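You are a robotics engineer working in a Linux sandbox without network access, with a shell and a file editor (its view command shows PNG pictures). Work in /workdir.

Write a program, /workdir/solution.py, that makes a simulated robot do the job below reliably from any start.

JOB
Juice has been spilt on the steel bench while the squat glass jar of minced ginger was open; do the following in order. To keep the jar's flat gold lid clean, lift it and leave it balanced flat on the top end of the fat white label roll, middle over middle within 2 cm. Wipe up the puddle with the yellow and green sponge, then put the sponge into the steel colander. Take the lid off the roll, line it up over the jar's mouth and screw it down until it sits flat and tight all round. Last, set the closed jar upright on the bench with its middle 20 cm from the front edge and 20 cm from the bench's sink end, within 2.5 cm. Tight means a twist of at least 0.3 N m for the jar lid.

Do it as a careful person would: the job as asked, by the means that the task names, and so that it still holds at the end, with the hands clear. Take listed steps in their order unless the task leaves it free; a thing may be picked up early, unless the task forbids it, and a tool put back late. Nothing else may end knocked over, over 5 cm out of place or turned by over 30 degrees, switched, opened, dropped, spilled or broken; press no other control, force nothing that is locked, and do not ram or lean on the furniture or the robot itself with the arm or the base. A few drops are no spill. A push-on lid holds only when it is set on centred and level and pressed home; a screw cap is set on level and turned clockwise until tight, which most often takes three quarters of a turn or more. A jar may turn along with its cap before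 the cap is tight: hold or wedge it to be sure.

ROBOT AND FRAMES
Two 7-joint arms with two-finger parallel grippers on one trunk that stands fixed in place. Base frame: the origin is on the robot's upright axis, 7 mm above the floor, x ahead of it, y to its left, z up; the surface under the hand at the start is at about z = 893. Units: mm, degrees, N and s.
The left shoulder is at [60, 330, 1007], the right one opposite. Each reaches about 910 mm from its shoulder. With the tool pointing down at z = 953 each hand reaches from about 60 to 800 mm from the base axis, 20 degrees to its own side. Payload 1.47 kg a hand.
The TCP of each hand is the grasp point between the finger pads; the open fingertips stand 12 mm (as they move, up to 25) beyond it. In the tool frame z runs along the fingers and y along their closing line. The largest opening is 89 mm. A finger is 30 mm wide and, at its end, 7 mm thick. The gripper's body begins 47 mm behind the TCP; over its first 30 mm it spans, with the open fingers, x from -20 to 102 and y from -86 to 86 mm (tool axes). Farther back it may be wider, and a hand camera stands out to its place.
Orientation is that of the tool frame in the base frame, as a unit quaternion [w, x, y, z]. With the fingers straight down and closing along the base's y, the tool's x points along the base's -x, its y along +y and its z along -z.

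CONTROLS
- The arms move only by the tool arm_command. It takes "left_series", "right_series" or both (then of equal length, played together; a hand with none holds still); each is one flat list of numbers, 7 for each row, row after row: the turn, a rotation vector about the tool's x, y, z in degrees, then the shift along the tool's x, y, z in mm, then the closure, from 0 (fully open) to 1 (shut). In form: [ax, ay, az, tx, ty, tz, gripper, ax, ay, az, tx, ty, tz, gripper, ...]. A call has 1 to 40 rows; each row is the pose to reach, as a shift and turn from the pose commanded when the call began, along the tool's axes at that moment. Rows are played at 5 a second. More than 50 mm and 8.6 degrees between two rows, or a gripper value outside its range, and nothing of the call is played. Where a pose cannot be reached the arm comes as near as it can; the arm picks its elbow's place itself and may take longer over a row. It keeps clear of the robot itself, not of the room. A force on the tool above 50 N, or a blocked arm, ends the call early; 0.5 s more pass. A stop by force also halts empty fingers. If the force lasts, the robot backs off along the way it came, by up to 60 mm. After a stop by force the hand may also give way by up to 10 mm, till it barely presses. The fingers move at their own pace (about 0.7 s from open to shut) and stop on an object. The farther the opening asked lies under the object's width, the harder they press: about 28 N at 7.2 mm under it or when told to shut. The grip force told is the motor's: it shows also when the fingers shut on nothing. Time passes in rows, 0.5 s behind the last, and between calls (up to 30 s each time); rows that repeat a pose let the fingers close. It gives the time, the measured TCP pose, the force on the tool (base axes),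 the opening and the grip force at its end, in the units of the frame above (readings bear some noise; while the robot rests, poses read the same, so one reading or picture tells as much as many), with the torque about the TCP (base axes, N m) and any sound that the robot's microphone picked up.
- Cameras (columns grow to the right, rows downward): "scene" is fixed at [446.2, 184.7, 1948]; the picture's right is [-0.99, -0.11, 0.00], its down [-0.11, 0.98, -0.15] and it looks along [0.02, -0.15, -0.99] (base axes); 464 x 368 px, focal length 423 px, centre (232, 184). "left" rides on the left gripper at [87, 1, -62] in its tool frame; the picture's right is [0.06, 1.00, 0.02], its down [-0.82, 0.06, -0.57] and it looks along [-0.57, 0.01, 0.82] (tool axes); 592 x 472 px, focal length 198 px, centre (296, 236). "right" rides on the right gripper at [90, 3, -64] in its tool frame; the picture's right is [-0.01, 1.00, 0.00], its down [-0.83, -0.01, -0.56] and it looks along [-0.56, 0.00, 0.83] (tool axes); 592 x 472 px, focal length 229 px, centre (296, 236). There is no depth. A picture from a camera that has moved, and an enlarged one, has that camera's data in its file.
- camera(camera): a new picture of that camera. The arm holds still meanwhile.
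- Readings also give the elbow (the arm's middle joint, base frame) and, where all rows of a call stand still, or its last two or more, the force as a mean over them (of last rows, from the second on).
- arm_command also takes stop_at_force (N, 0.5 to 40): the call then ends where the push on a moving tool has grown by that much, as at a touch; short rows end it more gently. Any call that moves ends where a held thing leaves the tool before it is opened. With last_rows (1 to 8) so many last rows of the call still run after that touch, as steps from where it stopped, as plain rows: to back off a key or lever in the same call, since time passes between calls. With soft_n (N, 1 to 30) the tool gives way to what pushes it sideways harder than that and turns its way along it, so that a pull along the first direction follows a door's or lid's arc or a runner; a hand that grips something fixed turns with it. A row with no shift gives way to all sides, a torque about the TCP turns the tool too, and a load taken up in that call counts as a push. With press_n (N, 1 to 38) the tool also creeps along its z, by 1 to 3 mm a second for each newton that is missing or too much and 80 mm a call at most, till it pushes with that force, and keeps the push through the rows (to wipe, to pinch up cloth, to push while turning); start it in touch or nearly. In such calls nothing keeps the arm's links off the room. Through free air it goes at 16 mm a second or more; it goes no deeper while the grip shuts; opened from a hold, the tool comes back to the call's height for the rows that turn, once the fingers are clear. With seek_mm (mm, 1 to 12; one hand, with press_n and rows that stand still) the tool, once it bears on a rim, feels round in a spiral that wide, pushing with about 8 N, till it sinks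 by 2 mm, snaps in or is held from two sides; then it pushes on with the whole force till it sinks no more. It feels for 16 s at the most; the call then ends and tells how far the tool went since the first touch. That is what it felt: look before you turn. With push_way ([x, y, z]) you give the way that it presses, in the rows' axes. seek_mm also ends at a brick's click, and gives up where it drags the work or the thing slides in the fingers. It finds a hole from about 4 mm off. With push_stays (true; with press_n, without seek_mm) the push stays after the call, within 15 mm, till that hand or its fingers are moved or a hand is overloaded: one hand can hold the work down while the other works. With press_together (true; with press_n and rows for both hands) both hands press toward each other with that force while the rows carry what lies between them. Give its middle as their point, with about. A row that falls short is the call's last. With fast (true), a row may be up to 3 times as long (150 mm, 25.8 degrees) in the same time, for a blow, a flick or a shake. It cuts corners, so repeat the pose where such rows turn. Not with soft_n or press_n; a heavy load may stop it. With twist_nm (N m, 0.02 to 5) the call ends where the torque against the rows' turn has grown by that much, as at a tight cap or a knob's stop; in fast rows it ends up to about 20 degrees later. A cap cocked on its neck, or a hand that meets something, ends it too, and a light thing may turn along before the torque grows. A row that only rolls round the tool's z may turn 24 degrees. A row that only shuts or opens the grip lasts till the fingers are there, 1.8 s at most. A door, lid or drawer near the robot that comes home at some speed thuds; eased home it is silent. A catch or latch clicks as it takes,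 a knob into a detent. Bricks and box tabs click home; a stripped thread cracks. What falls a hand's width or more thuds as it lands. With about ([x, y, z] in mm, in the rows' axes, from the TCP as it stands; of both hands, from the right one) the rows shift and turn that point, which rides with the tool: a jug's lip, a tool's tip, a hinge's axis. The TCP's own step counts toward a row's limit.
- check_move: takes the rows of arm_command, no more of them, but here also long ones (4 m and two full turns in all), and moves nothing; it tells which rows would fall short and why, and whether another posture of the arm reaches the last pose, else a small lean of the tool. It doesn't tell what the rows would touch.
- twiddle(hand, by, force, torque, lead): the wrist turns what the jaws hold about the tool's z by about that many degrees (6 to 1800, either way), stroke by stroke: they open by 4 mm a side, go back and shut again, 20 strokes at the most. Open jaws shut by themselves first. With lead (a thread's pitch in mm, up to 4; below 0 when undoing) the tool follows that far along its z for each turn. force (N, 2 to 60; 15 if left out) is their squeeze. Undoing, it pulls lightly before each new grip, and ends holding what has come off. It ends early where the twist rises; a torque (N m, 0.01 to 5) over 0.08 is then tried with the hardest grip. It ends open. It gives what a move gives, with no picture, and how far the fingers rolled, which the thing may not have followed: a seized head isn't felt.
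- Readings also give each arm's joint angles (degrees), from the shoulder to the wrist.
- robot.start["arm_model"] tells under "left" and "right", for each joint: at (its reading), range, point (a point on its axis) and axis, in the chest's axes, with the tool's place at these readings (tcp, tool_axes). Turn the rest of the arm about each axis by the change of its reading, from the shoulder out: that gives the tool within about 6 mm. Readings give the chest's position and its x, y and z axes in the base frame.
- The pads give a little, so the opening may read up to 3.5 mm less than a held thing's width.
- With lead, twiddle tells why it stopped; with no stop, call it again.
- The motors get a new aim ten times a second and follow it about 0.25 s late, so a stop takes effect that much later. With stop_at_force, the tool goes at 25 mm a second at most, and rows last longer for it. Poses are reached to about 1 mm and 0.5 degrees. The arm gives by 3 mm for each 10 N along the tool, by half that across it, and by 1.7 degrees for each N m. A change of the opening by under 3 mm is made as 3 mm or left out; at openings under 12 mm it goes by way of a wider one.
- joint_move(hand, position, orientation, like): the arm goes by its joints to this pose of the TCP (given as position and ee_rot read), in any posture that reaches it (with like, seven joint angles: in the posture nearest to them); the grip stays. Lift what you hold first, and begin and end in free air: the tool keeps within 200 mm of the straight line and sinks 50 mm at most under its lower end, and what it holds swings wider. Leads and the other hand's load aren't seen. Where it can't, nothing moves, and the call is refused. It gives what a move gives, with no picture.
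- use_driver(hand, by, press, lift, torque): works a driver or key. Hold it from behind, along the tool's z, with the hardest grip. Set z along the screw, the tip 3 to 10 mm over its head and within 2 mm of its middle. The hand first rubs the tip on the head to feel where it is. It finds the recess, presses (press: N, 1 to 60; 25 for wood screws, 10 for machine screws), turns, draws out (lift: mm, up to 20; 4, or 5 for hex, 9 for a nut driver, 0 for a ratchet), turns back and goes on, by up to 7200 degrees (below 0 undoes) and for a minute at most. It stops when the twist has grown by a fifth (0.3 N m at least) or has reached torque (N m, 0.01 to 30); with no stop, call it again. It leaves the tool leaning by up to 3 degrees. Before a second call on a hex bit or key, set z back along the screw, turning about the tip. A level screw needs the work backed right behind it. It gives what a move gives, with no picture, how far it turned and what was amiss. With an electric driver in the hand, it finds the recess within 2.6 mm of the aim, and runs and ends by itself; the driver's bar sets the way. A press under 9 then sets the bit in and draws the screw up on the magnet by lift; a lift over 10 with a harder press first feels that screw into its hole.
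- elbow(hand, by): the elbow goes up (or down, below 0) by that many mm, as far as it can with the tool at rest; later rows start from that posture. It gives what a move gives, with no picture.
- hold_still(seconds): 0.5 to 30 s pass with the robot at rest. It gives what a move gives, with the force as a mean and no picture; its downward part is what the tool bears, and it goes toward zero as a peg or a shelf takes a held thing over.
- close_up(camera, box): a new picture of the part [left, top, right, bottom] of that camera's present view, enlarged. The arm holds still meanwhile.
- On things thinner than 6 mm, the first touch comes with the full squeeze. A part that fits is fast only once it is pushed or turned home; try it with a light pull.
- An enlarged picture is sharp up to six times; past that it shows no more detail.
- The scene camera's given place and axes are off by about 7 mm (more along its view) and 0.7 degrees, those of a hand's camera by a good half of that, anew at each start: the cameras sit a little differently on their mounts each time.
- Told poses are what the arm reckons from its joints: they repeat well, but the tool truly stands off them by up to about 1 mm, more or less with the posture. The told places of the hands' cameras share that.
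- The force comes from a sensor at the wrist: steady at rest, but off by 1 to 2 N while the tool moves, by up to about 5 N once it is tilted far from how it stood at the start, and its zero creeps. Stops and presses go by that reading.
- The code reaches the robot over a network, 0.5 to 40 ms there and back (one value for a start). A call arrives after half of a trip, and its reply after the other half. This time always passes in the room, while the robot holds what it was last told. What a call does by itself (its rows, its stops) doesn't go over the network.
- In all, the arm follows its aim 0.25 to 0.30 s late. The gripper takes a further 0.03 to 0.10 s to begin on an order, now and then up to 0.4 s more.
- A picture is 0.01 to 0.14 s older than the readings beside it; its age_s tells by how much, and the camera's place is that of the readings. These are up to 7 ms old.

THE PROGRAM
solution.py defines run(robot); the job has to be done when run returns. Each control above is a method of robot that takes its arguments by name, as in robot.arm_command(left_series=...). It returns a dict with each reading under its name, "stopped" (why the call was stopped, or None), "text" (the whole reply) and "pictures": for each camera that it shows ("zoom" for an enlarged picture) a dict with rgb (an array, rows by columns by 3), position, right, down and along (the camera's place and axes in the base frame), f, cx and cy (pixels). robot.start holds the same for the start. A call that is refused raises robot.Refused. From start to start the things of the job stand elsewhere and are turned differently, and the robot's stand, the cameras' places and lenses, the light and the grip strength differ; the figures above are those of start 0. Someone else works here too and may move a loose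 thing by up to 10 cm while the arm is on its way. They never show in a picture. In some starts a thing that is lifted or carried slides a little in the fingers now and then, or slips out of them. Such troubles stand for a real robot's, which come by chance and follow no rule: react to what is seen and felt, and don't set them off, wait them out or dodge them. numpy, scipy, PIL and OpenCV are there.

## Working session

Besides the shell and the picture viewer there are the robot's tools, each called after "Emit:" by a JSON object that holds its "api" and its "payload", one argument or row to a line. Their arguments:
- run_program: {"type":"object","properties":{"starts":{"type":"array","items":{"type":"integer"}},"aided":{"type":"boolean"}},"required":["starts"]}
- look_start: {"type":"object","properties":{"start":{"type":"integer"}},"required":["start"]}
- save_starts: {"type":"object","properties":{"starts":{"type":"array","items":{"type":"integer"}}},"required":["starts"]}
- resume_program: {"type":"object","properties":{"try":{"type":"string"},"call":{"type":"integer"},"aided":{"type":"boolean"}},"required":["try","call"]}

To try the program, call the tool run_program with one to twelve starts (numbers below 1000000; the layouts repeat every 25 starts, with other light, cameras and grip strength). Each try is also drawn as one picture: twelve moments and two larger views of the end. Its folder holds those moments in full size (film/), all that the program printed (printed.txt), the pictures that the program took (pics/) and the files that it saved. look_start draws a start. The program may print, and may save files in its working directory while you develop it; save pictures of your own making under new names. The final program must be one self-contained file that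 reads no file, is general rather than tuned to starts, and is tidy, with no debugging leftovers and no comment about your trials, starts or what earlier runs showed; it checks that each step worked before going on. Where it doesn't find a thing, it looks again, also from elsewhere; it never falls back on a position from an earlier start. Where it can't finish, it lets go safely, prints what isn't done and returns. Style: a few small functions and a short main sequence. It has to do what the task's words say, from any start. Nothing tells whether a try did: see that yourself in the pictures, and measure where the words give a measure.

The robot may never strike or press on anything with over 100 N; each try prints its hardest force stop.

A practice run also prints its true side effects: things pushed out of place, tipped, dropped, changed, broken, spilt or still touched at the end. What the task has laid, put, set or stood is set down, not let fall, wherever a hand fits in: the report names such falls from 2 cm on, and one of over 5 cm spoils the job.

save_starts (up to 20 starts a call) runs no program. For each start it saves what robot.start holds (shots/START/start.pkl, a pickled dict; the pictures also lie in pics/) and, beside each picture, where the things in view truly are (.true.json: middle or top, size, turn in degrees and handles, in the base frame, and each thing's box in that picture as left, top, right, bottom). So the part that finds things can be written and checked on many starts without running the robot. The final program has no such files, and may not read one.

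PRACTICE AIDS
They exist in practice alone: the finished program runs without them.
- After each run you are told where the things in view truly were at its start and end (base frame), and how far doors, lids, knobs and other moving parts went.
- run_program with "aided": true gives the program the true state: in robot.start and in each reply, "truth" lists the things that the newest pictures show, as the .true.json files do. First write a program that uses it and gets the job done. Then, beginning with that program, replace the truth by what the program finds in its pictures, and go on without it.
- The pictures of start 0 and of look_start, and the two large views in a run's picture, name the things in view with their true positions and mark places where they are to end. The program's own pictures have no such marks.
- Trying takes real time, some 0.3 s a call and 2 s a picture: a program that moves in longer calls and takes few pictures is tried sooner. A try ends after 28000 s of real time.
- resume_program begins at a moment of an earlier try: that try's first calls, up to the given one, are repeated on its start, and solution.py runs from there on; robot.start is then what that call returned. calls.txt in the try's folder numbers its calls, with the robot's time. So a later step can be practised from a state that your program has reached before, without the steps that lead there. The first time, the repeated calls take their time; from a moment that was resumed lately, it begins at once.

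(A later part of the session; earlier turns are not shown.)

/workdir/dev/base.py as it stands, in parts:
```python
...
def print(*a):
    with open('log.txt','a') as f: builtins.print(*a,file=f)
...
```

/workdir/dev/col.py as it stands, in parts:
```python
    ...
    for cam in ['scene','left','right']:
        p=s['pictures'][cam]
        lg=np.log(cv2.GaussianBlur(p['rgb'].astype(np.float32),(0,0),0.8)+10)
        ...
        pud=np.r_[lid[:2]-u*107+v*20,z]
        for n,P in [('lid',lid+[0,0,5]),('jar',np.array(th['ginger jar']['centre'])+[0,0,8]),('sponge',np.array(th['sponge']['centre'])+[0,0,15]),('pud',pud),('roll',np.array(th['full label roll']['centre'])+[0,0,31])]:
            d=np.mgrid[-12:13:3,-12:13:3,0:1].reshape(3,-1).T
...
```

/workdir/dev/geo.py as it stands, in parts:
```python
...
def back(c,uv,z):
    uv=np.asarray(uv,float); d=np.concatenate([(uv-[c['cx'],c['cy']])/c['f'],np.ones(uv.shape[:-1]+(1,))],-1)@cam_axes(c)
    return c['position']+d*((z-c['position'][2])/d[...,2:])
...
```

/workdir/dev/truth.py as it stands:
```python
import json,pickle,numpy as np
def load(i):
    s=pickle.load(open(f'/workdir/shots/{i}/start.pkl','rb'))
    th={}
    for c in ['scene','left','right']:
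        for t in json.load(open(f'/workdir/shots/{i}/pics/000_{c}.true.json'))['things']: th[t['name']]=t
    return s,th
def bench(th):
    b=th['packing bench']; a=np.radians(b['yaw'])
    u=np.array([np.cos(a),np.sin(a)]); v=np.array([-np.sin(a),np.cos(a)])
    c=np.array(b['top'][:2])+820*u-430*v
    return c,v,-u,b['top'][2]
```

View /workdir/view/a.png

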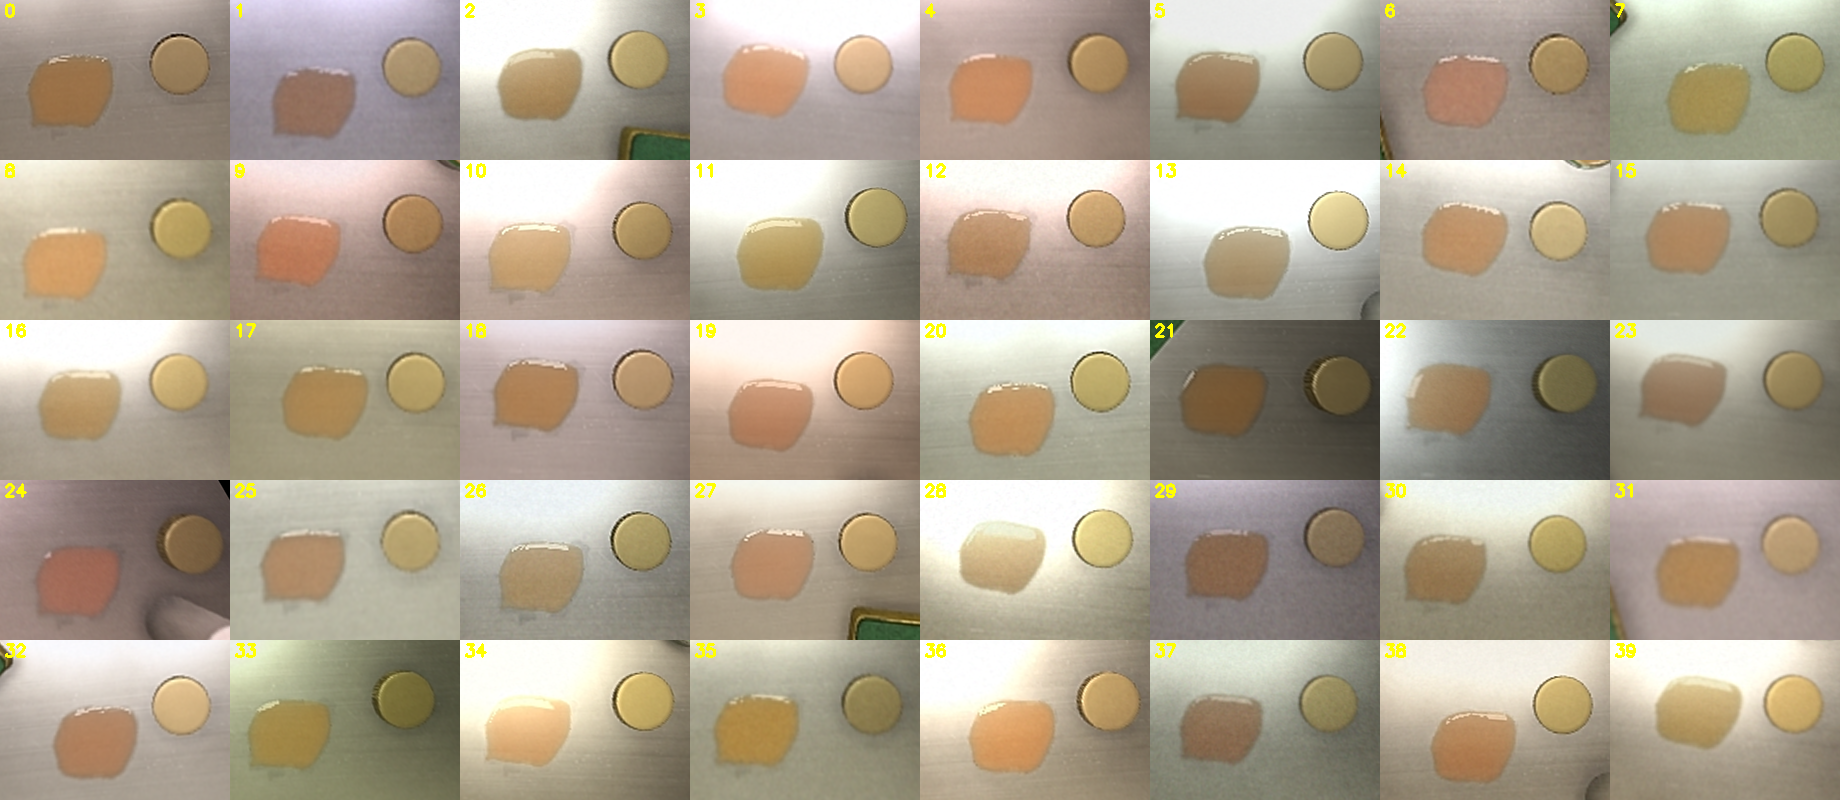

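```bash
cd /workdir && cat > dev/see.py <<'EOF'
import cv2
import numpy as np
from scipy import ndimage
from scipy.optimize import least_squares
from scipy.spatial.transform import Rotation

LID_R, LID_H, LID_DEPTH = 28.5, 11.2, 8.3
ROLL_R, CORE_R, ROLL_H = 26.0, 13.0, 62.0
JAR_R, JAR_H, COLLAR_H, CLOSED_H = 33.5, 48.0, 37.0, 51.0
COLANDER_R, COLANDER_H = 117.0, 124.0
SPONGE = np.array([90.0, 60.0, 31.0])
CELL = 2.0
GRID = np.stack(np.meshgrid(np.arange(90, 930, CELL), np.arange(-500, 600, CELL), indexing="ij"), -1)


def at_height(xy, z):
    xy = np.asarray(xy, float)[..., :2]
    return np.concatenate([xy, np.full(xy.shape[:-1] + (1,), z)], -1)


def heading(degrees):
    a = np.radians(degrees)
    return np.stack([np.cos(a), np.sin(a), 0 * a], -1)


def ramp(x, zero, one):
    return np.clip((x - zero) / (one - zero), 0, 1)


class View:
    """A picture as log brightness, redness and yellowness against the bench's grey."""

    def __init__(self, shot):
        self.eye = np.array(shot["position"], float)
        self.axes = np.array([shot["right"], shot["down"], shot["along"]], float)
        self.f, self.middle = shot["f"], np.array([shot["cx"], shot["cy"]]) - 0.5
        rgb = cv2.GaussianBlur(np.float32(shot["rgb"]), (0, 0), 0.7)
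        r, g, b = np.moveaxis(np.log(rgb + 10), -1, 0)
        self.image = np.dstack([(r + g + b) / 3, r - g, g - b])
        plain = (rgb.max(-1) < 215) & (rgb.min(-1) > 50)
        self.image[..., 1:] -= np.median(self.image[plain][::7, 1:], 0)

    def pixel(self, points):
        d = (points - self.eye) @ self.axes.T
        return d[..., :2] / np.maximum(d[..., 2:], 1) * self.f + self.middle

    def sample(self, points):
        uv = np.float32(np.clip(self.pixel(points), -9, 9999))
        return cv2.remap(self.image, uv[..., 0], uv[..., 1], cv2.INTER_LINEAR, borderValue=(np.nan,) * 3)


def band(inner, outer):
    n = int(outer / CELL) + 1
    x, y = np.mgrid[-n:n + 1, -n:n + 1] * CELL
    inside = (np.hypot(x, y) >= inner) & (np.hypot(x, y) <= outer)
    return inside / inside.sum(), np.arctan2(y, x)


def share(mask, inner, outer):
    return cv2.filter2D(np.float32(np.nan_to_num(mask)), -1, band(inner, outer)[0])


def roundness(plan, *radii):
    gx, gy = np.nan_to_num(np.gradient(plan * np.float32([1, 1.5, 1.5]), axis=(0, 1)))
    power = (gx * gx + gy * gy).sum(-1) + 0.02 ** 2
    cos, sin = (gx * gx - gy * gy).sum(-1) / power, 2 * (gx * gy).sum(-1) / power
    out = []
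    for r in radii:
        weight, angle = band(r - 2.5, r + 2.5)
        out.append(np.maximum(cv2.filter2D(cos, -1, weight * np.cos(2 * angle)) + cv2.filter2D(sin, -1, weight * np.sin(2 * angle)), 0))
    return np.prod(out, 0) ** (1 / len(radii))


def like_lid(plan):
    _, red, yellow = np.moveaxis(plan, -1, 0)
    gold = ramp(yellow, 0.06, 0.13) * ramp(red, -0.1, -0.03) * ramp(red, 0.2, 0.14) * ramp(yellow, 0.6, 0.45)
    return roundness(plan, LID_R) * share(gold, 0, 23) * (1 - share(gold, 36, 44))


def like_jar(plan):
    _, red, yellow = np.moveaxis(plan, -1, 0)
    ginger = ramp(yellow + red, 0.35, 0.55) * ramp(red, 0.06, 0.13)
    label = ramp(red, -0.05, -0.15)
    return np.sqrt(roundness(plan, LID_R - 1)) * ramp(share(ginger, 0, 26), 0.05, 0.4) * (1 - share(ginger, 38, 48)) * ramp(share(label, 26, 42), -0.03, 0.03)


def like_roll(plan):
    grey = ramp(np.hypot(plan[..., 1], plan[..., 2]), 0.22, 0.15)
    return roundness(plan, ROLL_R, CORE_R) * share(grey, 0, 23)


def green(plan):
    return ramp(plan[..., 1], -0.15, -0.27)


def like_sponge(plan):
    return share(green(plan), 0, 36) - share(green(plan), 58, 70)


def like_colander(plan):
    return roundness(plan, COLANDER_R)


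LOOKS = {"lid": (like_lid, LID_H), "jar": (like_jar, COLLAR_H), "roll": (like_roll, ROLL_H),
         "sponge": (like_sponge, SPONGE[2]), "colander": (like_colander, COLANDER_H)}


def spot(views, like, z):
    plans = [view.sample(at_height(GRID, z)) for view in views]
    scores = [like(plan) for plan in plans]
    total = sum(cv2.dilate(s, np.ones((9, 9))) + 0.05 * s for s in scores)
    total /= np.maximum(sum(np.isfinite(plan[..., 0]) for plan in plans), len(views) / 1.5)
    best = np.unravel_index(total.argmax(), total.shape)
    return at_height(GRID[best], z), total[best], total, scores


def find_corner(views, bench):
    """The bench's corner at the sink end, and the heading from its front edge to its back."""
    best = (-np.inf,)
    deep, wide = np.arange(110, 620, CELL), np.arange(-540, 300, CELL)
    for turn in np.arange(-12, 12.1, 0.5):
        points = deep[:, None, None] * heading(turn) + wide[None, :, None] * heading(turn + 90) + [0, 0, bench]
        score = 0
        for view in views:
            across, along = (np.nan_to_num(np.linalg.norm(g, axis=-1)) for g in np.gradient(view.sample(points), axis=(0, 1)))
            front = ndimage.uniform_filter1d((across - along) / (across + along + 0.03), 200, axis=1, origin=-100, mode="constant")
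            end = ndimage.uniform_filter1d((along - across) / (across + along + 0.03), 100, axis=0, origin=-50, mode="constant")
            fit = np.sqrt(np.maximum(front, 0) * np.maximum(end, 0))
            score = score + ndimage.maximum_filter(fit, 5) + 0.2 * ndimage.gaussian_filter(fit, 1.5)
        i, j = np.unravel_index(score[:130, :200].argmax(), (130, 200))
        best = max(best, (score[i, j] / len(views), turn, points[i, j]))
    return best
EOF
cat > dev/t1.py <<'EOF'
import sys,time; sys.path.insert(0,'dev')
from truth import *; from see import *
np.set_printoptions(precision=2,suppress=True,linewidth=200)
N={'lid':'jar lid','jar':'ginger jar','roll':'full label roll','sponge':'sponge','colander':'colander'}
for i in range(40):
    s,th=load(i); c,v,u,z=bench(th)
    V=[View(s['pictures'][k]) for k in ('scene','left','right')]
    o=f'{i:2d}'; t=time.time()
    for n,(like,h) in LOOKS.items():
        p,sc,tot,S=spot(V,like,900+h); T=np.array(th[N[n]]['centre'][:2]); d=np.linalg.norm(GRID-T,axis=-1)
        o+=f" |{n[:3]} {np.linalg.norm(p[:2]-T):3.0f} {sc:.2f}/{tot[d>45].max():.2f} ("+' '.join(f'{int(10*x[d<25].max())}' for x in S)+')'
    sc,turn,k=find_corner(V[1:],z)
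    g=k+200*heading(turn)+200*heading(turn+90)
    o+=f' | corner {sc:.2f} {np.round(g[:2]-(c+200*u+200*v))}'
    print(o.replace('0.','.'))
print(time.time()-t)
EOF
python3 dev/t1.py
```

```text
 0 |lid   4 .96/.23 (9 8 9) |jar  11 .78/.31 (4 9 8) |rol   5 .75/.37 (8 5 8) |spo  12 .68/.35 (9 0 9) |col   7 .50/.24 (6 4 3) | corner .73 [ 6. -2.]
 1 |lid   2 .99/.22 (9 9 9) |jar   2 .99/.34 (9 9 9) |rol   2 .75/.48 (8 6 6) |spo   1 1.00/.53 (9 9 9) |col   5 .60/.29 (8 5 3) | corner .69 [6. 2.]
 2 |lid   3 .98/.39 (9 9 9) |jar  16 1.04/.39 (5 9 8) |rol   2 .77/.31 (6 7 8) |spo   1 .99/.50 (9 9 9) |col   3 .62/.24 (8 5 3) | corner .34 [13.  15.]
 3 |lid   3 .98/.21 (9 9 9) |jar   3 .79/.40 (4 9 8) |rol   2 .80/.36 (6 8 8) |spo   4 1.00/.56 (9 9 9) |col   7 .60/.25 (8 5 3) | corner .53 [. 5.]
 4 |lid  10 .95/.43 (9 9 9) |jar   8 .80/.35 (4 9 8) |rol  13 .83/.33 (7 8 8) |spo  10 .99/.58 (9 9 9) |col  16 .53/.25 (8 5 3) | corner .68 [3. 4.]
 5 |lid   2 .98/.19 (9 9 9) |jar   5 1.02/.29 (8 5 7) |rol   7 .74/.39 (7 5 8) |spo   5 .99/.51 (9 9 9) |col  12 .60/.28 (7 5 4) | corner .70 [ 5. -.]
 6 |lid   4 .97/.27 (9 9 9) |jar   7 .99/.24 (9 9 9) |rol   6 .83/.30 (8 8 8) |spo   2 .99/.48 (9 9 9) |col   9 .57/.26 (7 5 3) | corner .73 [-2.  7.]
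 7 |lid   1 .98/.30 (9 9 9) |jar   7 .95/.48 (9 8 9) |rol   4 .83/.33 (7 8 8) |spo   4 1.00/.51 (9 9 9) |col   4 .56/.23 (7 4 4) | corner .78 [ 4. 1.]
 8 |lid   5 .96/.36 (9 8 9) |jar  11 .94/.28 (8 9 9) |rol  13 .71/.32 (7 7 5) |spo   9 1.01/.70 (9 9 9) |col  16 .64/.30 (7 4 6) | corner .76 [6. 2.]
 9 |lid   4 .96/.17 (9 9 9) |jar   5 .98/.47 (9 9 9) |rol   4 .64/.33 (7 7 8) |spo   7 .99/.59 (9 9 9) |col   3 .69/.34 (7 7 5) | corner .43 [ 3. 74.]
10 |lid   4 .96/.50 (9 9 9) |jar   3 .77/.24 (3 9 8) |rol  10 .59/.29 (5 8 3) |spo  19 .96/.72 (9 9 9) |col   9 .59/.26 (7 4 5) | corner .64 [2. 9.]
11 |lid   3 .98/.30 (9 9 9) |jar   5 .80/.39 (4 8 9) |rol   4 .77/.34 (5 7 8) |spo   1 .99/.63 (9 9 9) |col   3 .61/.30 (8 4 4) | corner .32 [148.  11.]
12 |lid   5 .98/.24 (9 9 9) |jar   5 .76/.35 (4 9 7) |rol   4 .83/.38 (7 8 8) |spo  33 1.03/.69 (9 9 9) |col  14 .62/.24 (8 6 3) | corner .35 [3. 2.]
13 |lid   7 .97/.27 (9 9 9) |jar   4 .80/.28 (4 9 8) |rol   5 .83/.40 (7 8 8) |spo   7 .99/.57 (9 9 9) |col   1 .63/.30 (8 5 4) | corner .61 [2. 5.]
14 |lid   6 .94/.37 (8 9 9) |jar   5 .68/.27 (3 6 9) |rol   8 .82/.42 (7 7 8) |spo   7 1.00/.56 (9 9 9) |col   6 .59/.26 (7 6 3) | corner .44 [5. 1.]
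15 |lid   4 .98/.17 (9 9 9) |jar   2 .97/.36 (9 9 9) |rol   6 .70/.34 (7 6 7) |spo   9 1.00/.61 (9 9 9) |col   4 .60/.29 (8 4 4) | corner .78 [. 1.]
16 |lid   4 .99/.27 (9 9 9) |jar   5 .81/.23 (4 9 9) |rol   7 .66/.40 (7 5 7) |spo   6 .94/.48 (8 9 9) |col   5 .65/.25 (8 4 5) | corner .59 [5. 1.]
17 |lid   8 .97/.38 (9 9 9) |jar   3 .72/.25 (2 9 8) |rol   7 .57/.41 (7 2 6) |spo  12 .97/.59 (9 9 9) |col   3 .67/.25 (8 6 3) | corner .71 [-1.  8.]
18 |lid   4 .98/.33 (9 9 9) |jar   3 .78/.27 (3 9 9) |rol  10 .64/.40 (6 5 6) |spo   8 .98/.58 (9 9 9) |col   5 .67/.25 (8 6 4) | corner .54 [-1.  4.]
19 |lid   4 .97/.32 (9 9 9) |jar   8 .96/.26 (9 9 8) |rol   4 .79/.42 (6 7 8) |spo   6 .97/.54 (9 9 9) |col  10 .61/.24 (8 5 3) | corner .72 [6. 3.]
20 |lid   8 .98/.22 (9 9 9) |jar   7 .78/.33 (7 6 8) |rol   6 .82/.32 (7 7 8) |spo  10 1.01/.62 (9 9 9) |col  11 .67/.28 (7 7 3) | corner .63 [-5. -1.]
21 |lid   7 .96/.28 (9 9 9) |jar  12 1.32/.43 (9 9 6) |rol   5 .83/.35 (7 7 8) |spo   7 .99/.75 (9 9 9) |col  10 .68/.30 (7 5 6) | corner .79 [ 5. -2.]
22 |lid   1 .70/.18 (8 9 9) |jar   6 .63/.40 (4 9 0) |rol   6 .60/.43 (6 8 0) |spo   8 .96/.46 (9 8 9) |col   4 .81/.36 (7 6 3) | corner .22 [205. -5.]
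23 |lid   4 .97/.27 (9 9 9) |jar   4 .92/.25 (8 9 8) |rol   4 .77/.30 (5 8 8) |spo   3 1.00/.54 (9 9 9) |col   4 .67/.25 (8 6 4) | corner .79 [2. 6.]
24 |lid   5 .96/.56 (9 9 9) |jar   9 .89/.32 (9 8 0) |rol   5 .82/.32 (6 8 8) |spo   6 .96/.73 (9 8 9) |col   8 .77/.30 (8 5 1) | corner .71 [5. 7.]
25 |lid   0 .97/.19 (9 9 9) |jar  12 .77/.29 (4 9 8) |rol   2 .58/.43 (6 3 7) |spo   4 .98/.55 (9 9 9) |col   4 .53/.24 (8 4 2) | corner .47 [3. 3.]
26 |lid   3 .98/.44 (9 9 9) |jar   2 .80/.25 (5 8 9) |rol   2 .63/.31 (6 4 7) |spo   4 1.01/.52 (9 9 9) |col   4 .67/.26 (7 5 6) | corner .70 [ . -2.]
27 |lid  11 .85/.20 (9 9 9) |jar  10 .97/.33 (9 9 9) |rol  13 .70/.32 (7 7 8) |spo  11 .99/.65 (9 9 9) |col  14 .62/.29 (8 5 4) | corner .74 [-.  7.]
28 |lid   1 .97/.38 (9 9 9) |jar   5 .91/.30 (8 9 8) |rol   2 .84/.32 (7 8 8) |spo   2 1.00/.53 (9 9 9) |col   4 .62/.25 (8 6 3) | corner .30 [-3.  6.]
29 |lid   7 .96/.22 (9 9 9) |jar   6 .79/.27 (4 9 8) |rol   9 .80/.32 (7 8 8) |spo   6 1.00/.54 (9 9 9) |col  15 .58/.25 (7 4 3) | corner .49 [-1.  5.]
30 |lid   3 .94/.22 (9 9 8) |jar  14 .72/.30 (7 6 7) |rol   7 .56/.38 (6 5 7) |spo  13 .98/.58 (9 9 9) |col   6 .43/.27 (7 5 1) | corner .42 [8. 7.]
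31 |lid   2 .97/.43 (9 9 9) |jar   2 .75/.32 (3 8 9) |rol   1 .78/.39 (7 8 7) |spo   1 1.00/.48 (9 9 9) |col   5 .54/.29 (8 5 2) | corner .45 [-1. 11.]
32 |lid   9 .97/.22 (9 9 9) |jar   7 .74/.33 (5 7 7) |rol  10 .73/.32 (6 6 8) |spo   9 .99/.65 (9 9 9) |col  11 .64/.27 (8 5 4) | corner .73 [8. 5.]
33 |lid   6 .98/.25 (9 9 9) |jar   5 .97/.29 (9 9 9) |rol   8 .47/.31 (6 6 2) |spo  11 1.00/.63 (9 9 9) |col   8 .62/.27 (8 4 5) | corner .81 [ 5. -.]
34 |lid   2 .98/.38 (9 9 9) |jar   3 .83/.44 (5 9 8) |rol   4 .85/.36 (7 8 8) |spo   7 1.02/.58 (9 9 9) |col   1 .62/.34 (3 8 6) | corner .42 [ 6. 82.]
35 |lid   2 .98/.43 (9 9 9) |jar   4 .55/.26 (1 5 9) |rol   2 .79/.35 (6 8 7) |spo   6 .99/.50 (9 9 9) |col   2 .58/.28 (7 5 3) | corner .71 [6. 3.]
36 |lid   4 .97/.28 (9 9 9) |jar   5 .78/.39 (4 8 8) |rol   5 .79/.40 (6 7 8) |spo   9 .98/.57 (9 8 9) |col   5 .50/.28 (7 3 3) | corner .77 [-9.  7.]
37 |lid   2 .95/.30 (9 9 9) |jar  15 .85/.48 (9 9 6) |rol   1 .81/.40 (6 8 8) |spo  11 .99/.54 (9 9 9) |col   5 .55/.22 (8 5 3) | corner .76 [1.  8.]
38 |lid   8 .92/.35 (9 9 9) |jar   4 .78/.23 (4 9 8) |rol   8 .77/.32 (6 8 8) |spo  10 .99/.60 (9 9 9) |col   1 .65/.26 (8 5 4) | corner .49 [4. 5.]
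39 |lid   8 .91/.32 (9 9 9) |jar  14 .80/.30 (4 9 9) |rol   9 .72/.37 (6 8 7) |spo   8 .99/.53 (9 9 9) |col   8 .65/.27 (8 6 3) | corner .40 [4. 8.]
1.8722872734069824
```

```bash
cd /workdir && ls . dev runs view | head -120 && cat dev/base.py && cat dev/see.py
```

```text
.:
dev
pics
runs
shots
solution.py
start0
view

dev:
base.py
col.py
e1.py
e10.py
e11.py
e12.py
e2.py
e3.py
e4.py
e5.py
e6.py
e7.py
e8.py
e9.py
geo.py
kin.py
lg.sh
mont.py
see.py
t1.py
truth.py

runs:
003_start0
004_start0
005_start19
006_start19
007_start19
008_start19
009_start19
010_start19
011_start19
012_start19
013_start19
014_start19

view:
a.png
b.png
import time, pickle
import numpy as np, cv2
from scipy.spatial.transform import Rotation as Rot
import builtins
def print(*a):
    with open('log.txt','a') as f: builtins.print(*a,file=f)
np.set_printoptions(precision=2, suppress=True, linewidth=200)
DOWN = np.diag([-1.0, 1.0, -1.0])
def ori(yaw, tilt=0.0):
    return Rot.from_euler('z', yaw, degrees=True).as_matrix() @ DOWN @ Rot.from_euler('y', -tilt, degrees=True).as_matrix()
def quat2R(q): return Rot.from_quat([q[1], q[2], q[3], q[0]]).as_matrix()
class Hand:
    def __init__(s, robot, side):
        s.robot, s.side = robot, side
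        s.read(robot.start); s.sync(); s.g = 0.0 if s.width > 85 else 1.0
    def read(s, r):
        s.last = r; k = s.side
        s.mp = np.array(r[k+'_position']); s.mR = quat2R(r[k+'_ee_rot'])
        s.force = np.array(r[k+'_force']); s.torque = np.array(r[k+'_torque'])
        s.width = r[k+'_gripper_width']; s.q = np.array(r[k+'_joint angles'])
    def sync(s): s.p, s.R = s.mp.copy(), s.mR.copy()
    def play(s, poses, tag='', **kw):
        for i in range(0, len(poses), 40):
            rows = []
            for p, R, g in poses[i:i+40]:
                rows += [*Rot.from_matrix(s.R.T @ R).as_rotvec(degrees=True), *(s.R.T @ (p - s.p)), g]
            t = time.time()
            r = s.robot.arm_command(**{s.side+'_series': [float(x) for x in rows]}, **kw)
            s.read(r); s.p, s.R, s.g = np.array(p, float), R, g
            extra = [l for l in r['text'].split('\n') if not l.startswith(('left_', 'right_', 'chest', 'clock', 'left joints', 'right joints', 'stopped', 'truth'))]
            print(f"{tag} {s.side} t={r['clock']} p={s.mp} err={s.mp-s.p} aerr={Rot.from_matrix(s.mR@s.R.T).as_rotvec(degrees=True)} F={s.force} T={s.torque} w={s.width} gf={r[s.side+'_grasp_force']} q={s.q} stop={r['stopped']} {extra}")
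            if r['stopped'] or 'press_n' in kw or 'out of reach' in r['text']:
                s.sync()
                if r['stopped']: break
        return r
    def go(s, p=None, R=None, g=None, step=45, tag='', hold=0, **kw):
        p = s.p if p is None else np.array(p, float); R = s.R if R is None else R; g = s.g if g is None else g
        rv = Rot.from_matrix(R @ s.R.T).as_rotvec()
        n = int(max(1, np.ceil(np.linalg.norm(p-s.p)/step), np.ceil(np.degrees(np.linalg.norm(rv))/8)))
        P = [(s.p+(p-s.p)*k/n, Rot.from_rotvec(rv*k/n).as_matrix() @ s.R, g) for k in range(1, n+1)]
        return s.play(P + [P[-1]]*hold, tag, **kw)
    def up(s, dz, **kw): return s.go(s.p+[0, 0, dz], **kw)
    def spin(s, deg, dz=0, per=15, tag='', **kw):
        n = int(np.ceil(abs(deg)/per))
        return s.play([(s.p+[0, 0, dz*k/n], Rot.from_euler('z', deg*k/n, degrees=True).as_matrix() @ s.R, s.g) for k in range(1, n+1)], tag, **kw)
    def pic(s): return s.robot.camera(camera=s.side)['pictures'][s.side]
def truth(r):
    T = r['truth']
    return {t['name']: t for t in (T['things'] if isinstance(T, dict) else T)}
def show(robot, cam, *names):
    th = truth(robot.camera(camera=cam))
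    print('   TRUE', [(n, th[n]['centre'], th[n].get('yaw'), th[n].get('tilt'), th[n].get('foot_top_z', th[n].get('top_z'))) for n in names if n in th])
    return th
FLIP = np.diag([-1.0, -1.0, 1.0])
def zoom(robot, cam, P, half=50):
    c = robot.camera(camera=cam)['pictures'][cam]; d = np.array([c['right'], c['down'], c['along']]) @ (np.array(P)-c['position'])
    u, v = d[:2]/d[2]*c['f']+[c['cx'], c['cy']]
    return robot.close_up(camera=cam, box=[int(u-half), int(v-half*.8), int(u+half), int(v+half*.8)])
import cv2
import numpy as np
from scipy import ndimage
from scipy.optimize import least_squares
from scipy.spatial.transform import Rotation

LID_R, LID_H, LID_DEPTH = 28.5, 11.2, 8.3
ROLL_R, CORE_R, ROLL_H = 26.0, 13.0, 62.0
JAR_R, JAR_H, COLLAR_H, CLOSED_H = 33.5, 48.0, 37.0, 51.0
COLANDER_R, COLANDER_H = 117.0, 124.0
SPONGE = np.array([90.0, 60.0, 31.0])
CELL = 2.0
GRID = np.stack(np.meshgrid(np.arange(90, 930, CELL), np.arange(-500, 600, CELL), indexing="ij"), -1)


def at_height(xy, z):
    xy = np.asarray(xy, float)[..., :2]
    return np.concatenate([xy, np.full(xy.shape[:-1] + (1,), z)], -1)


def heading(degrees):
    a = np.radians(degrees)
    return np.stack([np.cos(a), np.sin(a), 0 * a], -1)


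def ramp(x, zero, one):
    return np.clip((x - zero) / (one - zero), 0, 1)


class View:
    """A picture as log brightness, redness and yellowness against the bench's grey."""

    def __init__(self, shot):
        self.eye = np.array(shot["position"], float)
        self.axes = np.array([shot["right"], shot["down"], shot["along"]], float)
        self.f, self.middle = shot["f"], np.array([shot["cx"], shot["cy"]]) - 0.5
        rgb = cv2.GaussianBlur(np.float32(shot["rgb"]), (0, 0), 0.7)
        r, g, b = np.moveaxis(np.log(rgb + 10), -1, 0)
        self.image = np.dstack([(r + g + b) / 3, r - g, g - b])
        plain = (rgb.max(-1) < 215) & (rgb.min(-1) > 50)
        self.image[..., 1:] -= np.median(self.image[plain][::7, 1:], 0)

    def pixel(self, points):
        d = (points - self.eye) @ self.axes.T
        return d[..., :2] / np.maximum(d[..., 2:], 1) * self.f + self.middle

    def sample(self, points):
        uv = np.float32(np.clip(self.pixel(points), -9, 9999))
        return cv2.remap(self.image, uv[..., 0], uv[..., 1], cv2.INTER_LINEAR, borderValue=(np.nan,) * 3)


def band(inner, outer):
    n = int(outer / CELL) + 1
    x, y = np.mgrid[-n:n + 1, -n:n + 1] * CELL
    inside = (np.hypot(x, y) >= inner) & (np.hypot(x, y) <= outer)
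    return inside / inside.sum(), np.arctan2(y, x)


def share(mask, inner, outer):
    return cv2.filter2D(np.float32(np.nan_to_num(mask)), -1, band(inner, outer)[0])


def roundness(plan, *radii):
    gx, gy = np.nan_to_num(np.gradient(plan * np.float32([1, 1.5, 1.5]), axis=(0, 1)))
    power = (gx * gx + gy * gy).sum(-1) + 0.02 ** 2
    cos, sin = (gx * gx - gy * gy).sum(-1) / power, 2 * (gx * gy).sum(-1) / power
    out = []
    for r in radii:
        weight, angle = band(r - 2.5, r + 2.5)
        out.append(np.maximum(cv2.filter2D(cos, -1, weight * np.cos(2 * angle)) + cv2.filter2D(sin, -1, weight * np.sin(2 * angle)), 0))
    return np.prod(out, 0) ** (1 / len(radii))


def like_lid(plan):
    _, red, yellow = np.moveaxis(plan, -1, 0)
    gold = ramp(yellow, 0.06, 0.13) * ramp(red, -0.1, -0.03) * ramp(red, 0.2, 0.14) * ramp(yellow, 0.6, 0.45)
    return roundness(plan, LID_R) * share(gold, 0, 23) * (1 - share(gold, 36, 44))


def like_jar(plan):
    _, red, yellow = np.moveaxis(plan, -1, 0)
    ginger = ramp(yellow + red, 0.35, 0.55) * ramp(red, 0.06, 0.13)
    label = ramp(red, -0.05, -0.15)
    return np.sqrt(roundness(plan, LID_R - 1)) * ramp(share(ginger, 0, 26), 0.05, 0.4) * (1 - share(ginger, 38, 48)) * ramp(share(label, 26, 42), -0.03, 0.03)


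def like_roll(plan):
    grey = ramp(np.hypot(plan[..., 1], plan[..., 2]), 0.22, 0.15)
    return roundness(plan, ROLL_R, CORE_R) * share(grey, 0, 23)


def green(plan):
    return ramp(plan[..., 1], -0.15, -0.27)


def like_sponge(plan):
    return share(green(plan), 0, 36) - share(green(plan), 58, 70)


def like_colander(plan):
    return roundness(plan, COLANDER_R)


LOOKS = {"lid": (like_lid, LID_H), "jar": (like_jar, COLLAR_H), "roll": (like_roll, ROLL_H),
         "sponge": (like_sponge, SPONGE[2]), "colander": (like_colander, COLANDER_H)}


def spot(views, like, z):
    plans = [view.sample(at_height(GRID, z)) for view in views]
    scores = [like(plan) for plan in plans]
    total = sum(cv2.dilate(s, np.ones((9, 9))) + 0.05 * s for s in scores)
    total /= np.maximum(sum(np.isfinite(plan[..., 0]) for plan in plans), len(views) / 1.5)
    best = np.unravel_index(total.argmax(), total.shape)
    return at_height(GRID[best], z), total[best], total, scores


def find_corner(views, bench):
    """The bench's corner at the sink end, and the heading from its front edge to its back."""
    best = (-np.inf,)
    deep, wide = np.arange(110, 620, CELL), np.arange(-540, 300, CELL)
    for turn in np.arange(-12, 12.1, 0.5):
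        points = deep[:, None, None] * heading(turn) + wide[None, :, None] * heading(turn + 90) + [0, 0, bench]
        score = 0
        for view in views:
            across, along = (np.nan_to_num(np.linalg.norm(g, axis=-1)) for g in np.gradient(view.sample(points), axis=(0, 1)))
            front = ndimage.uniform_filter1d((across - along) / (across + along + 0.03), 200, axis=1, origin=-100, mode="constant")
            end = ndimage.uniform_filter1d((along - across) / (across + along + 0.03), 100, axis=0, origin=-50, mode="constant")
            fit = np.sqrt(np.maximum(front, 0) * np.maximum(end, 0))
            score = score + ndimage.maximum_filter(fit, 5) + 0.2 * ndimage.gaussian_filter(fit, 1.5)
        i, j = np.unravel_index(score[:130, :200].argmax(), (130, 200))
        best = max(best, (score[i, j] / len(views), turn, points[i, j]))
    return best
```

```bash
cd /workdir && cat dev/geo.py dev/truth.py dev/kin.py dev/mont.py dev/lg.sh dev/t1.py; cat dev/e9.py
```

```text
import numpy as np, cv2, json
def cam_axes(c): return np.array([c['right'],c['down'],c['along']],float)
def project(c,P):
    d=(np.asarray(P,float)-c['position'])@cam_axes(c).T
    return d[...,:2]/d[...,2:]*c['f']+[c['cx'],c['cy']]
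def back(c,uv,z):
    uv=np.asarray(uv,float); d=np.concatenate([(uv-[c['cx'],c['cy']])/c['f'],np.ones(uv.shape[:-1]+(1,))],-1)@cam_axes(c)
    return c['position']+d*((z-c['position'][2])/d[...,2:])
def loadpic(stem):
    c=json.load(open(stem+'.json')); c={k:(np.array(v) if isinstance(v,list) else v) for k,v in c.items()}
    c['rgb']=cv2.imread(stem+'.png')[...,::-1].copy(); return c
def top(c,z,x0,x1,y0,y1,s=1.0):
    X,Y=np.meshgrid(np.arange(x0,x1,s),np.arange(y0,y1,s),indexing='ij')
    uv=project(c,np.stack([X,Y,X*0+z],-1)).astype(np.float32)-0.5
    return cv2.remap(c['rgb'],uv[...,0],uv[...,1],cv2.INTER_CUBIC)
import json,pickle,numpy as np
def load(i):
    s=pickle.load(open(f'/workdir/shots/{i}/start.pkl','rb'))
    th={}
    for c in ['scene','left','right']:
        for t in json.load(open(f'/workdir/shots/{i}/pics/000_{c}.true.json'))['things']: th[t['name']]=t
    return s,th
def bench(th):
    b=th['packing bench']; a=np.radians(b['yaw'])
    u=np.array([np.cos(a),np.sin(a)]); v=np.array([-np.sin(a),np.cos(a)])
    c=np.array(b['top'][:2])+820*u-430*v
    return c,v,-u,b['top'][2]
import numpy as np, pickle
from scipy.spatial.transform import Rotation as Rot
M=pickle.load(open('/workdir/shots/0/start.pkl','rb'))['arm_model']
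def fk(side,q):
    m=M[side]; R=np.eye(3); t=np.zeros(3); pts=[]; ax=[]
    for i in range(7):
        p=np.array(m['point'][i]); a=np.array(m['axis'][i])
        pts.append(R@p+t+[0,0,1007]); ax.append(R@a)
        Q=Rot.from_rotvec(a*np.radians(q[i]-m['at'][i])).as_matrix()
        t=t+R@(p-Q@p); R=R@Q
    return R@np.array(m['tcp'])+t+[0,0,1007], R@np.array(m['tool_axes']).T, np.array(pts), np.array(ax)
def ik(side,q,p,R,it=200):
    q=np.array(q,float)
    for _ in range(it):
        P,Q,pts,ax=fk(side,q)
        e=np.r_[(p-P)/300,Rot.from_matrix(R@Q.T).as_rotvec()]
        if np.linalg.norm(e)<1e-4: break
        e*=min(1,0.05/np.linalg.norm(e))
        J=np.r_[np.cross(ax,P-pts).T/300,ax.T]
        q+=np.degrees(J.T@np.linalg.solve(J@J.T+1e-4*np.eye(6),e))
    return q,np.linalg.norm(p-P),pts
import cv2, numpy as np, sys
def montage(files, cols, out, scale=1.0, labels=None):
    ims=[]
    for i,f in enumerate(files):
        im=cv2.imread(f) if isinstance(f,str) else f
        if scale!=1: im=cv2.resize(im,None,fx=scale,fy=scale,interpolation=cv2.INTER_CUBIC if scale>1 else cv2.INTER_AREA)
        im=im.copy()
        if labels: cv2.putText(im,str(labels[i]),(4,16),0,0.55,(0,255,255),2)
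        ims.append(im)
    h=max(i.shape[0] for i in ims); w=max(i.shape[1] for i in ims)
    rows=(len(ims)+cols-1)//cols
    M=np.zeros((rows*h,cols*w,3),np.uint8)
    for i,im in enumerate(ims):
        M[(i//cols)*h:(i//cols)*h+im.shape[0],(i%cols)*w:(i%cols)*w+im.shape[1]]=im
    cv2.imwrite(out,M)
#!/bin/bash
d=$(ls -d /workdir/runs/* | tail -1)
grep -v "^ left\|^ right" $d/log.txt | sed 's/ err.*F=/ F=/; s/ q=.*stop=/ /; s/stopped in row//; s/the force on the tool changed by as much as was asked/force/; s/; the commanded pose now lies on the row.s line, as far along as the tool got//; s/\.0\([],]\)/\1/g; s/  */ /g' | cut -c1-${1:-260}
import sys,time; sys.path.insert(0,'dev')
from truth import *; from see import *
np.set_printoptions(precision=2,suppress=True,linewidth=200)
N={'lid':'jar lid','jar':'ginger jar','roll':'full label roll','sponge':'sponge','colander':'colander'}
for i in range(40):
    s,th=load(i); c,v,u,z=bench(th)
    V=[View(s['pictures'][k]) for k in ('scene','left','right')]
    o=f'{i:2d}'; t=time.time()
    for n,(like,h) in LOOKS.items():
        p,sc,tot,S=spot(V,like,900+h); T=np.array(th[N[n]]['centre'][:2]); d=np.linalg.norm(GRID-T,axis=-1)
        o+=f" |{n[:3]} {np.linalg.norm(p[:2]-T):3.0f} {sc:.2f}/{tot[d>45].max():.2f} ("+' '.join(f'{int(10*x[d<25].max())}' for x in S)+')'
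    sc,turn,k=find_corner(V[1:],z)
    g=k+200*heading(turn)+200*heading(turn+90)
    o+=f' | corner {sc:.2f} {np.round(g[:2]-(c+200*u+200*v))}'
    print(o.replace('0.','.'))
print(time.time()-t)
def run(robot):
    L, R = Hand(robot, 'left'), Hand(robot, 'right')
    zb = 899; W = np.array([346., 60, zb])
    L.go([346, 330, zb+200], ori(90))
    R.go([346, -120, zb+250], ori(90))
    R.spin(310, per=22)
    R.go(W+[0, 0, 90], g=0.15, tag='over')
    R.go(W+[0, 0, 64.5], stop_at_force=5, tag='down')
    R.go(g=1, tag='grip')
    z = R.p[2]
    R.up(-3.6, tag='press')
    R.spin(-290, dz=-0.5, per=12, tag='spin', twist_nm=0.4)
    show(robot, 'right', 'jar lid', 'ginger jar')
    R.go([W[0], W[1], z+38], step=10, tag='lift', hold=2)
    for yaw in (-100,):
        H = ori(yaw, 80) @ FLIP
        tcp = W + [0, 0, 48] - 10*H[:, 2]
        L.go(tcp - 70*H[:, 2] + [0, 0, 80], H, tag='hold0')
        L.go(tcp - 60*H[:, 2], H, stop_at_force=5, tag='hold1')
        L.go(tcp, H, stop_at_force=5, tag='hold2')
    L.go(g=1, tag='hold')
    zoom(robot, 'scene', W+[0, 50, 80], 110)
    for k in range(4):
        r = R.spin(-40, per=3, twist_nm=0.5, tag='tighten'); print(r['left_torque'], r['left_force'])
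        show(robot, 'left', 'jar lid', 'ginger jar')
        R.go(hold=3, tag='still')
        R.go(g=0.2, tag='open'); R.go(R=ori(100-5*k)); R.go(g=1, tag='shut')
    for k in range(8):
        R.spin(1.5, tag='undo')
        show(robot, 'left', 'jar lid', 'ginger jar')
    for k in range(10):
        R.spin(-2, tag='do')
        show(robot, 'left', 'jar lid', 'ginger jar')
```

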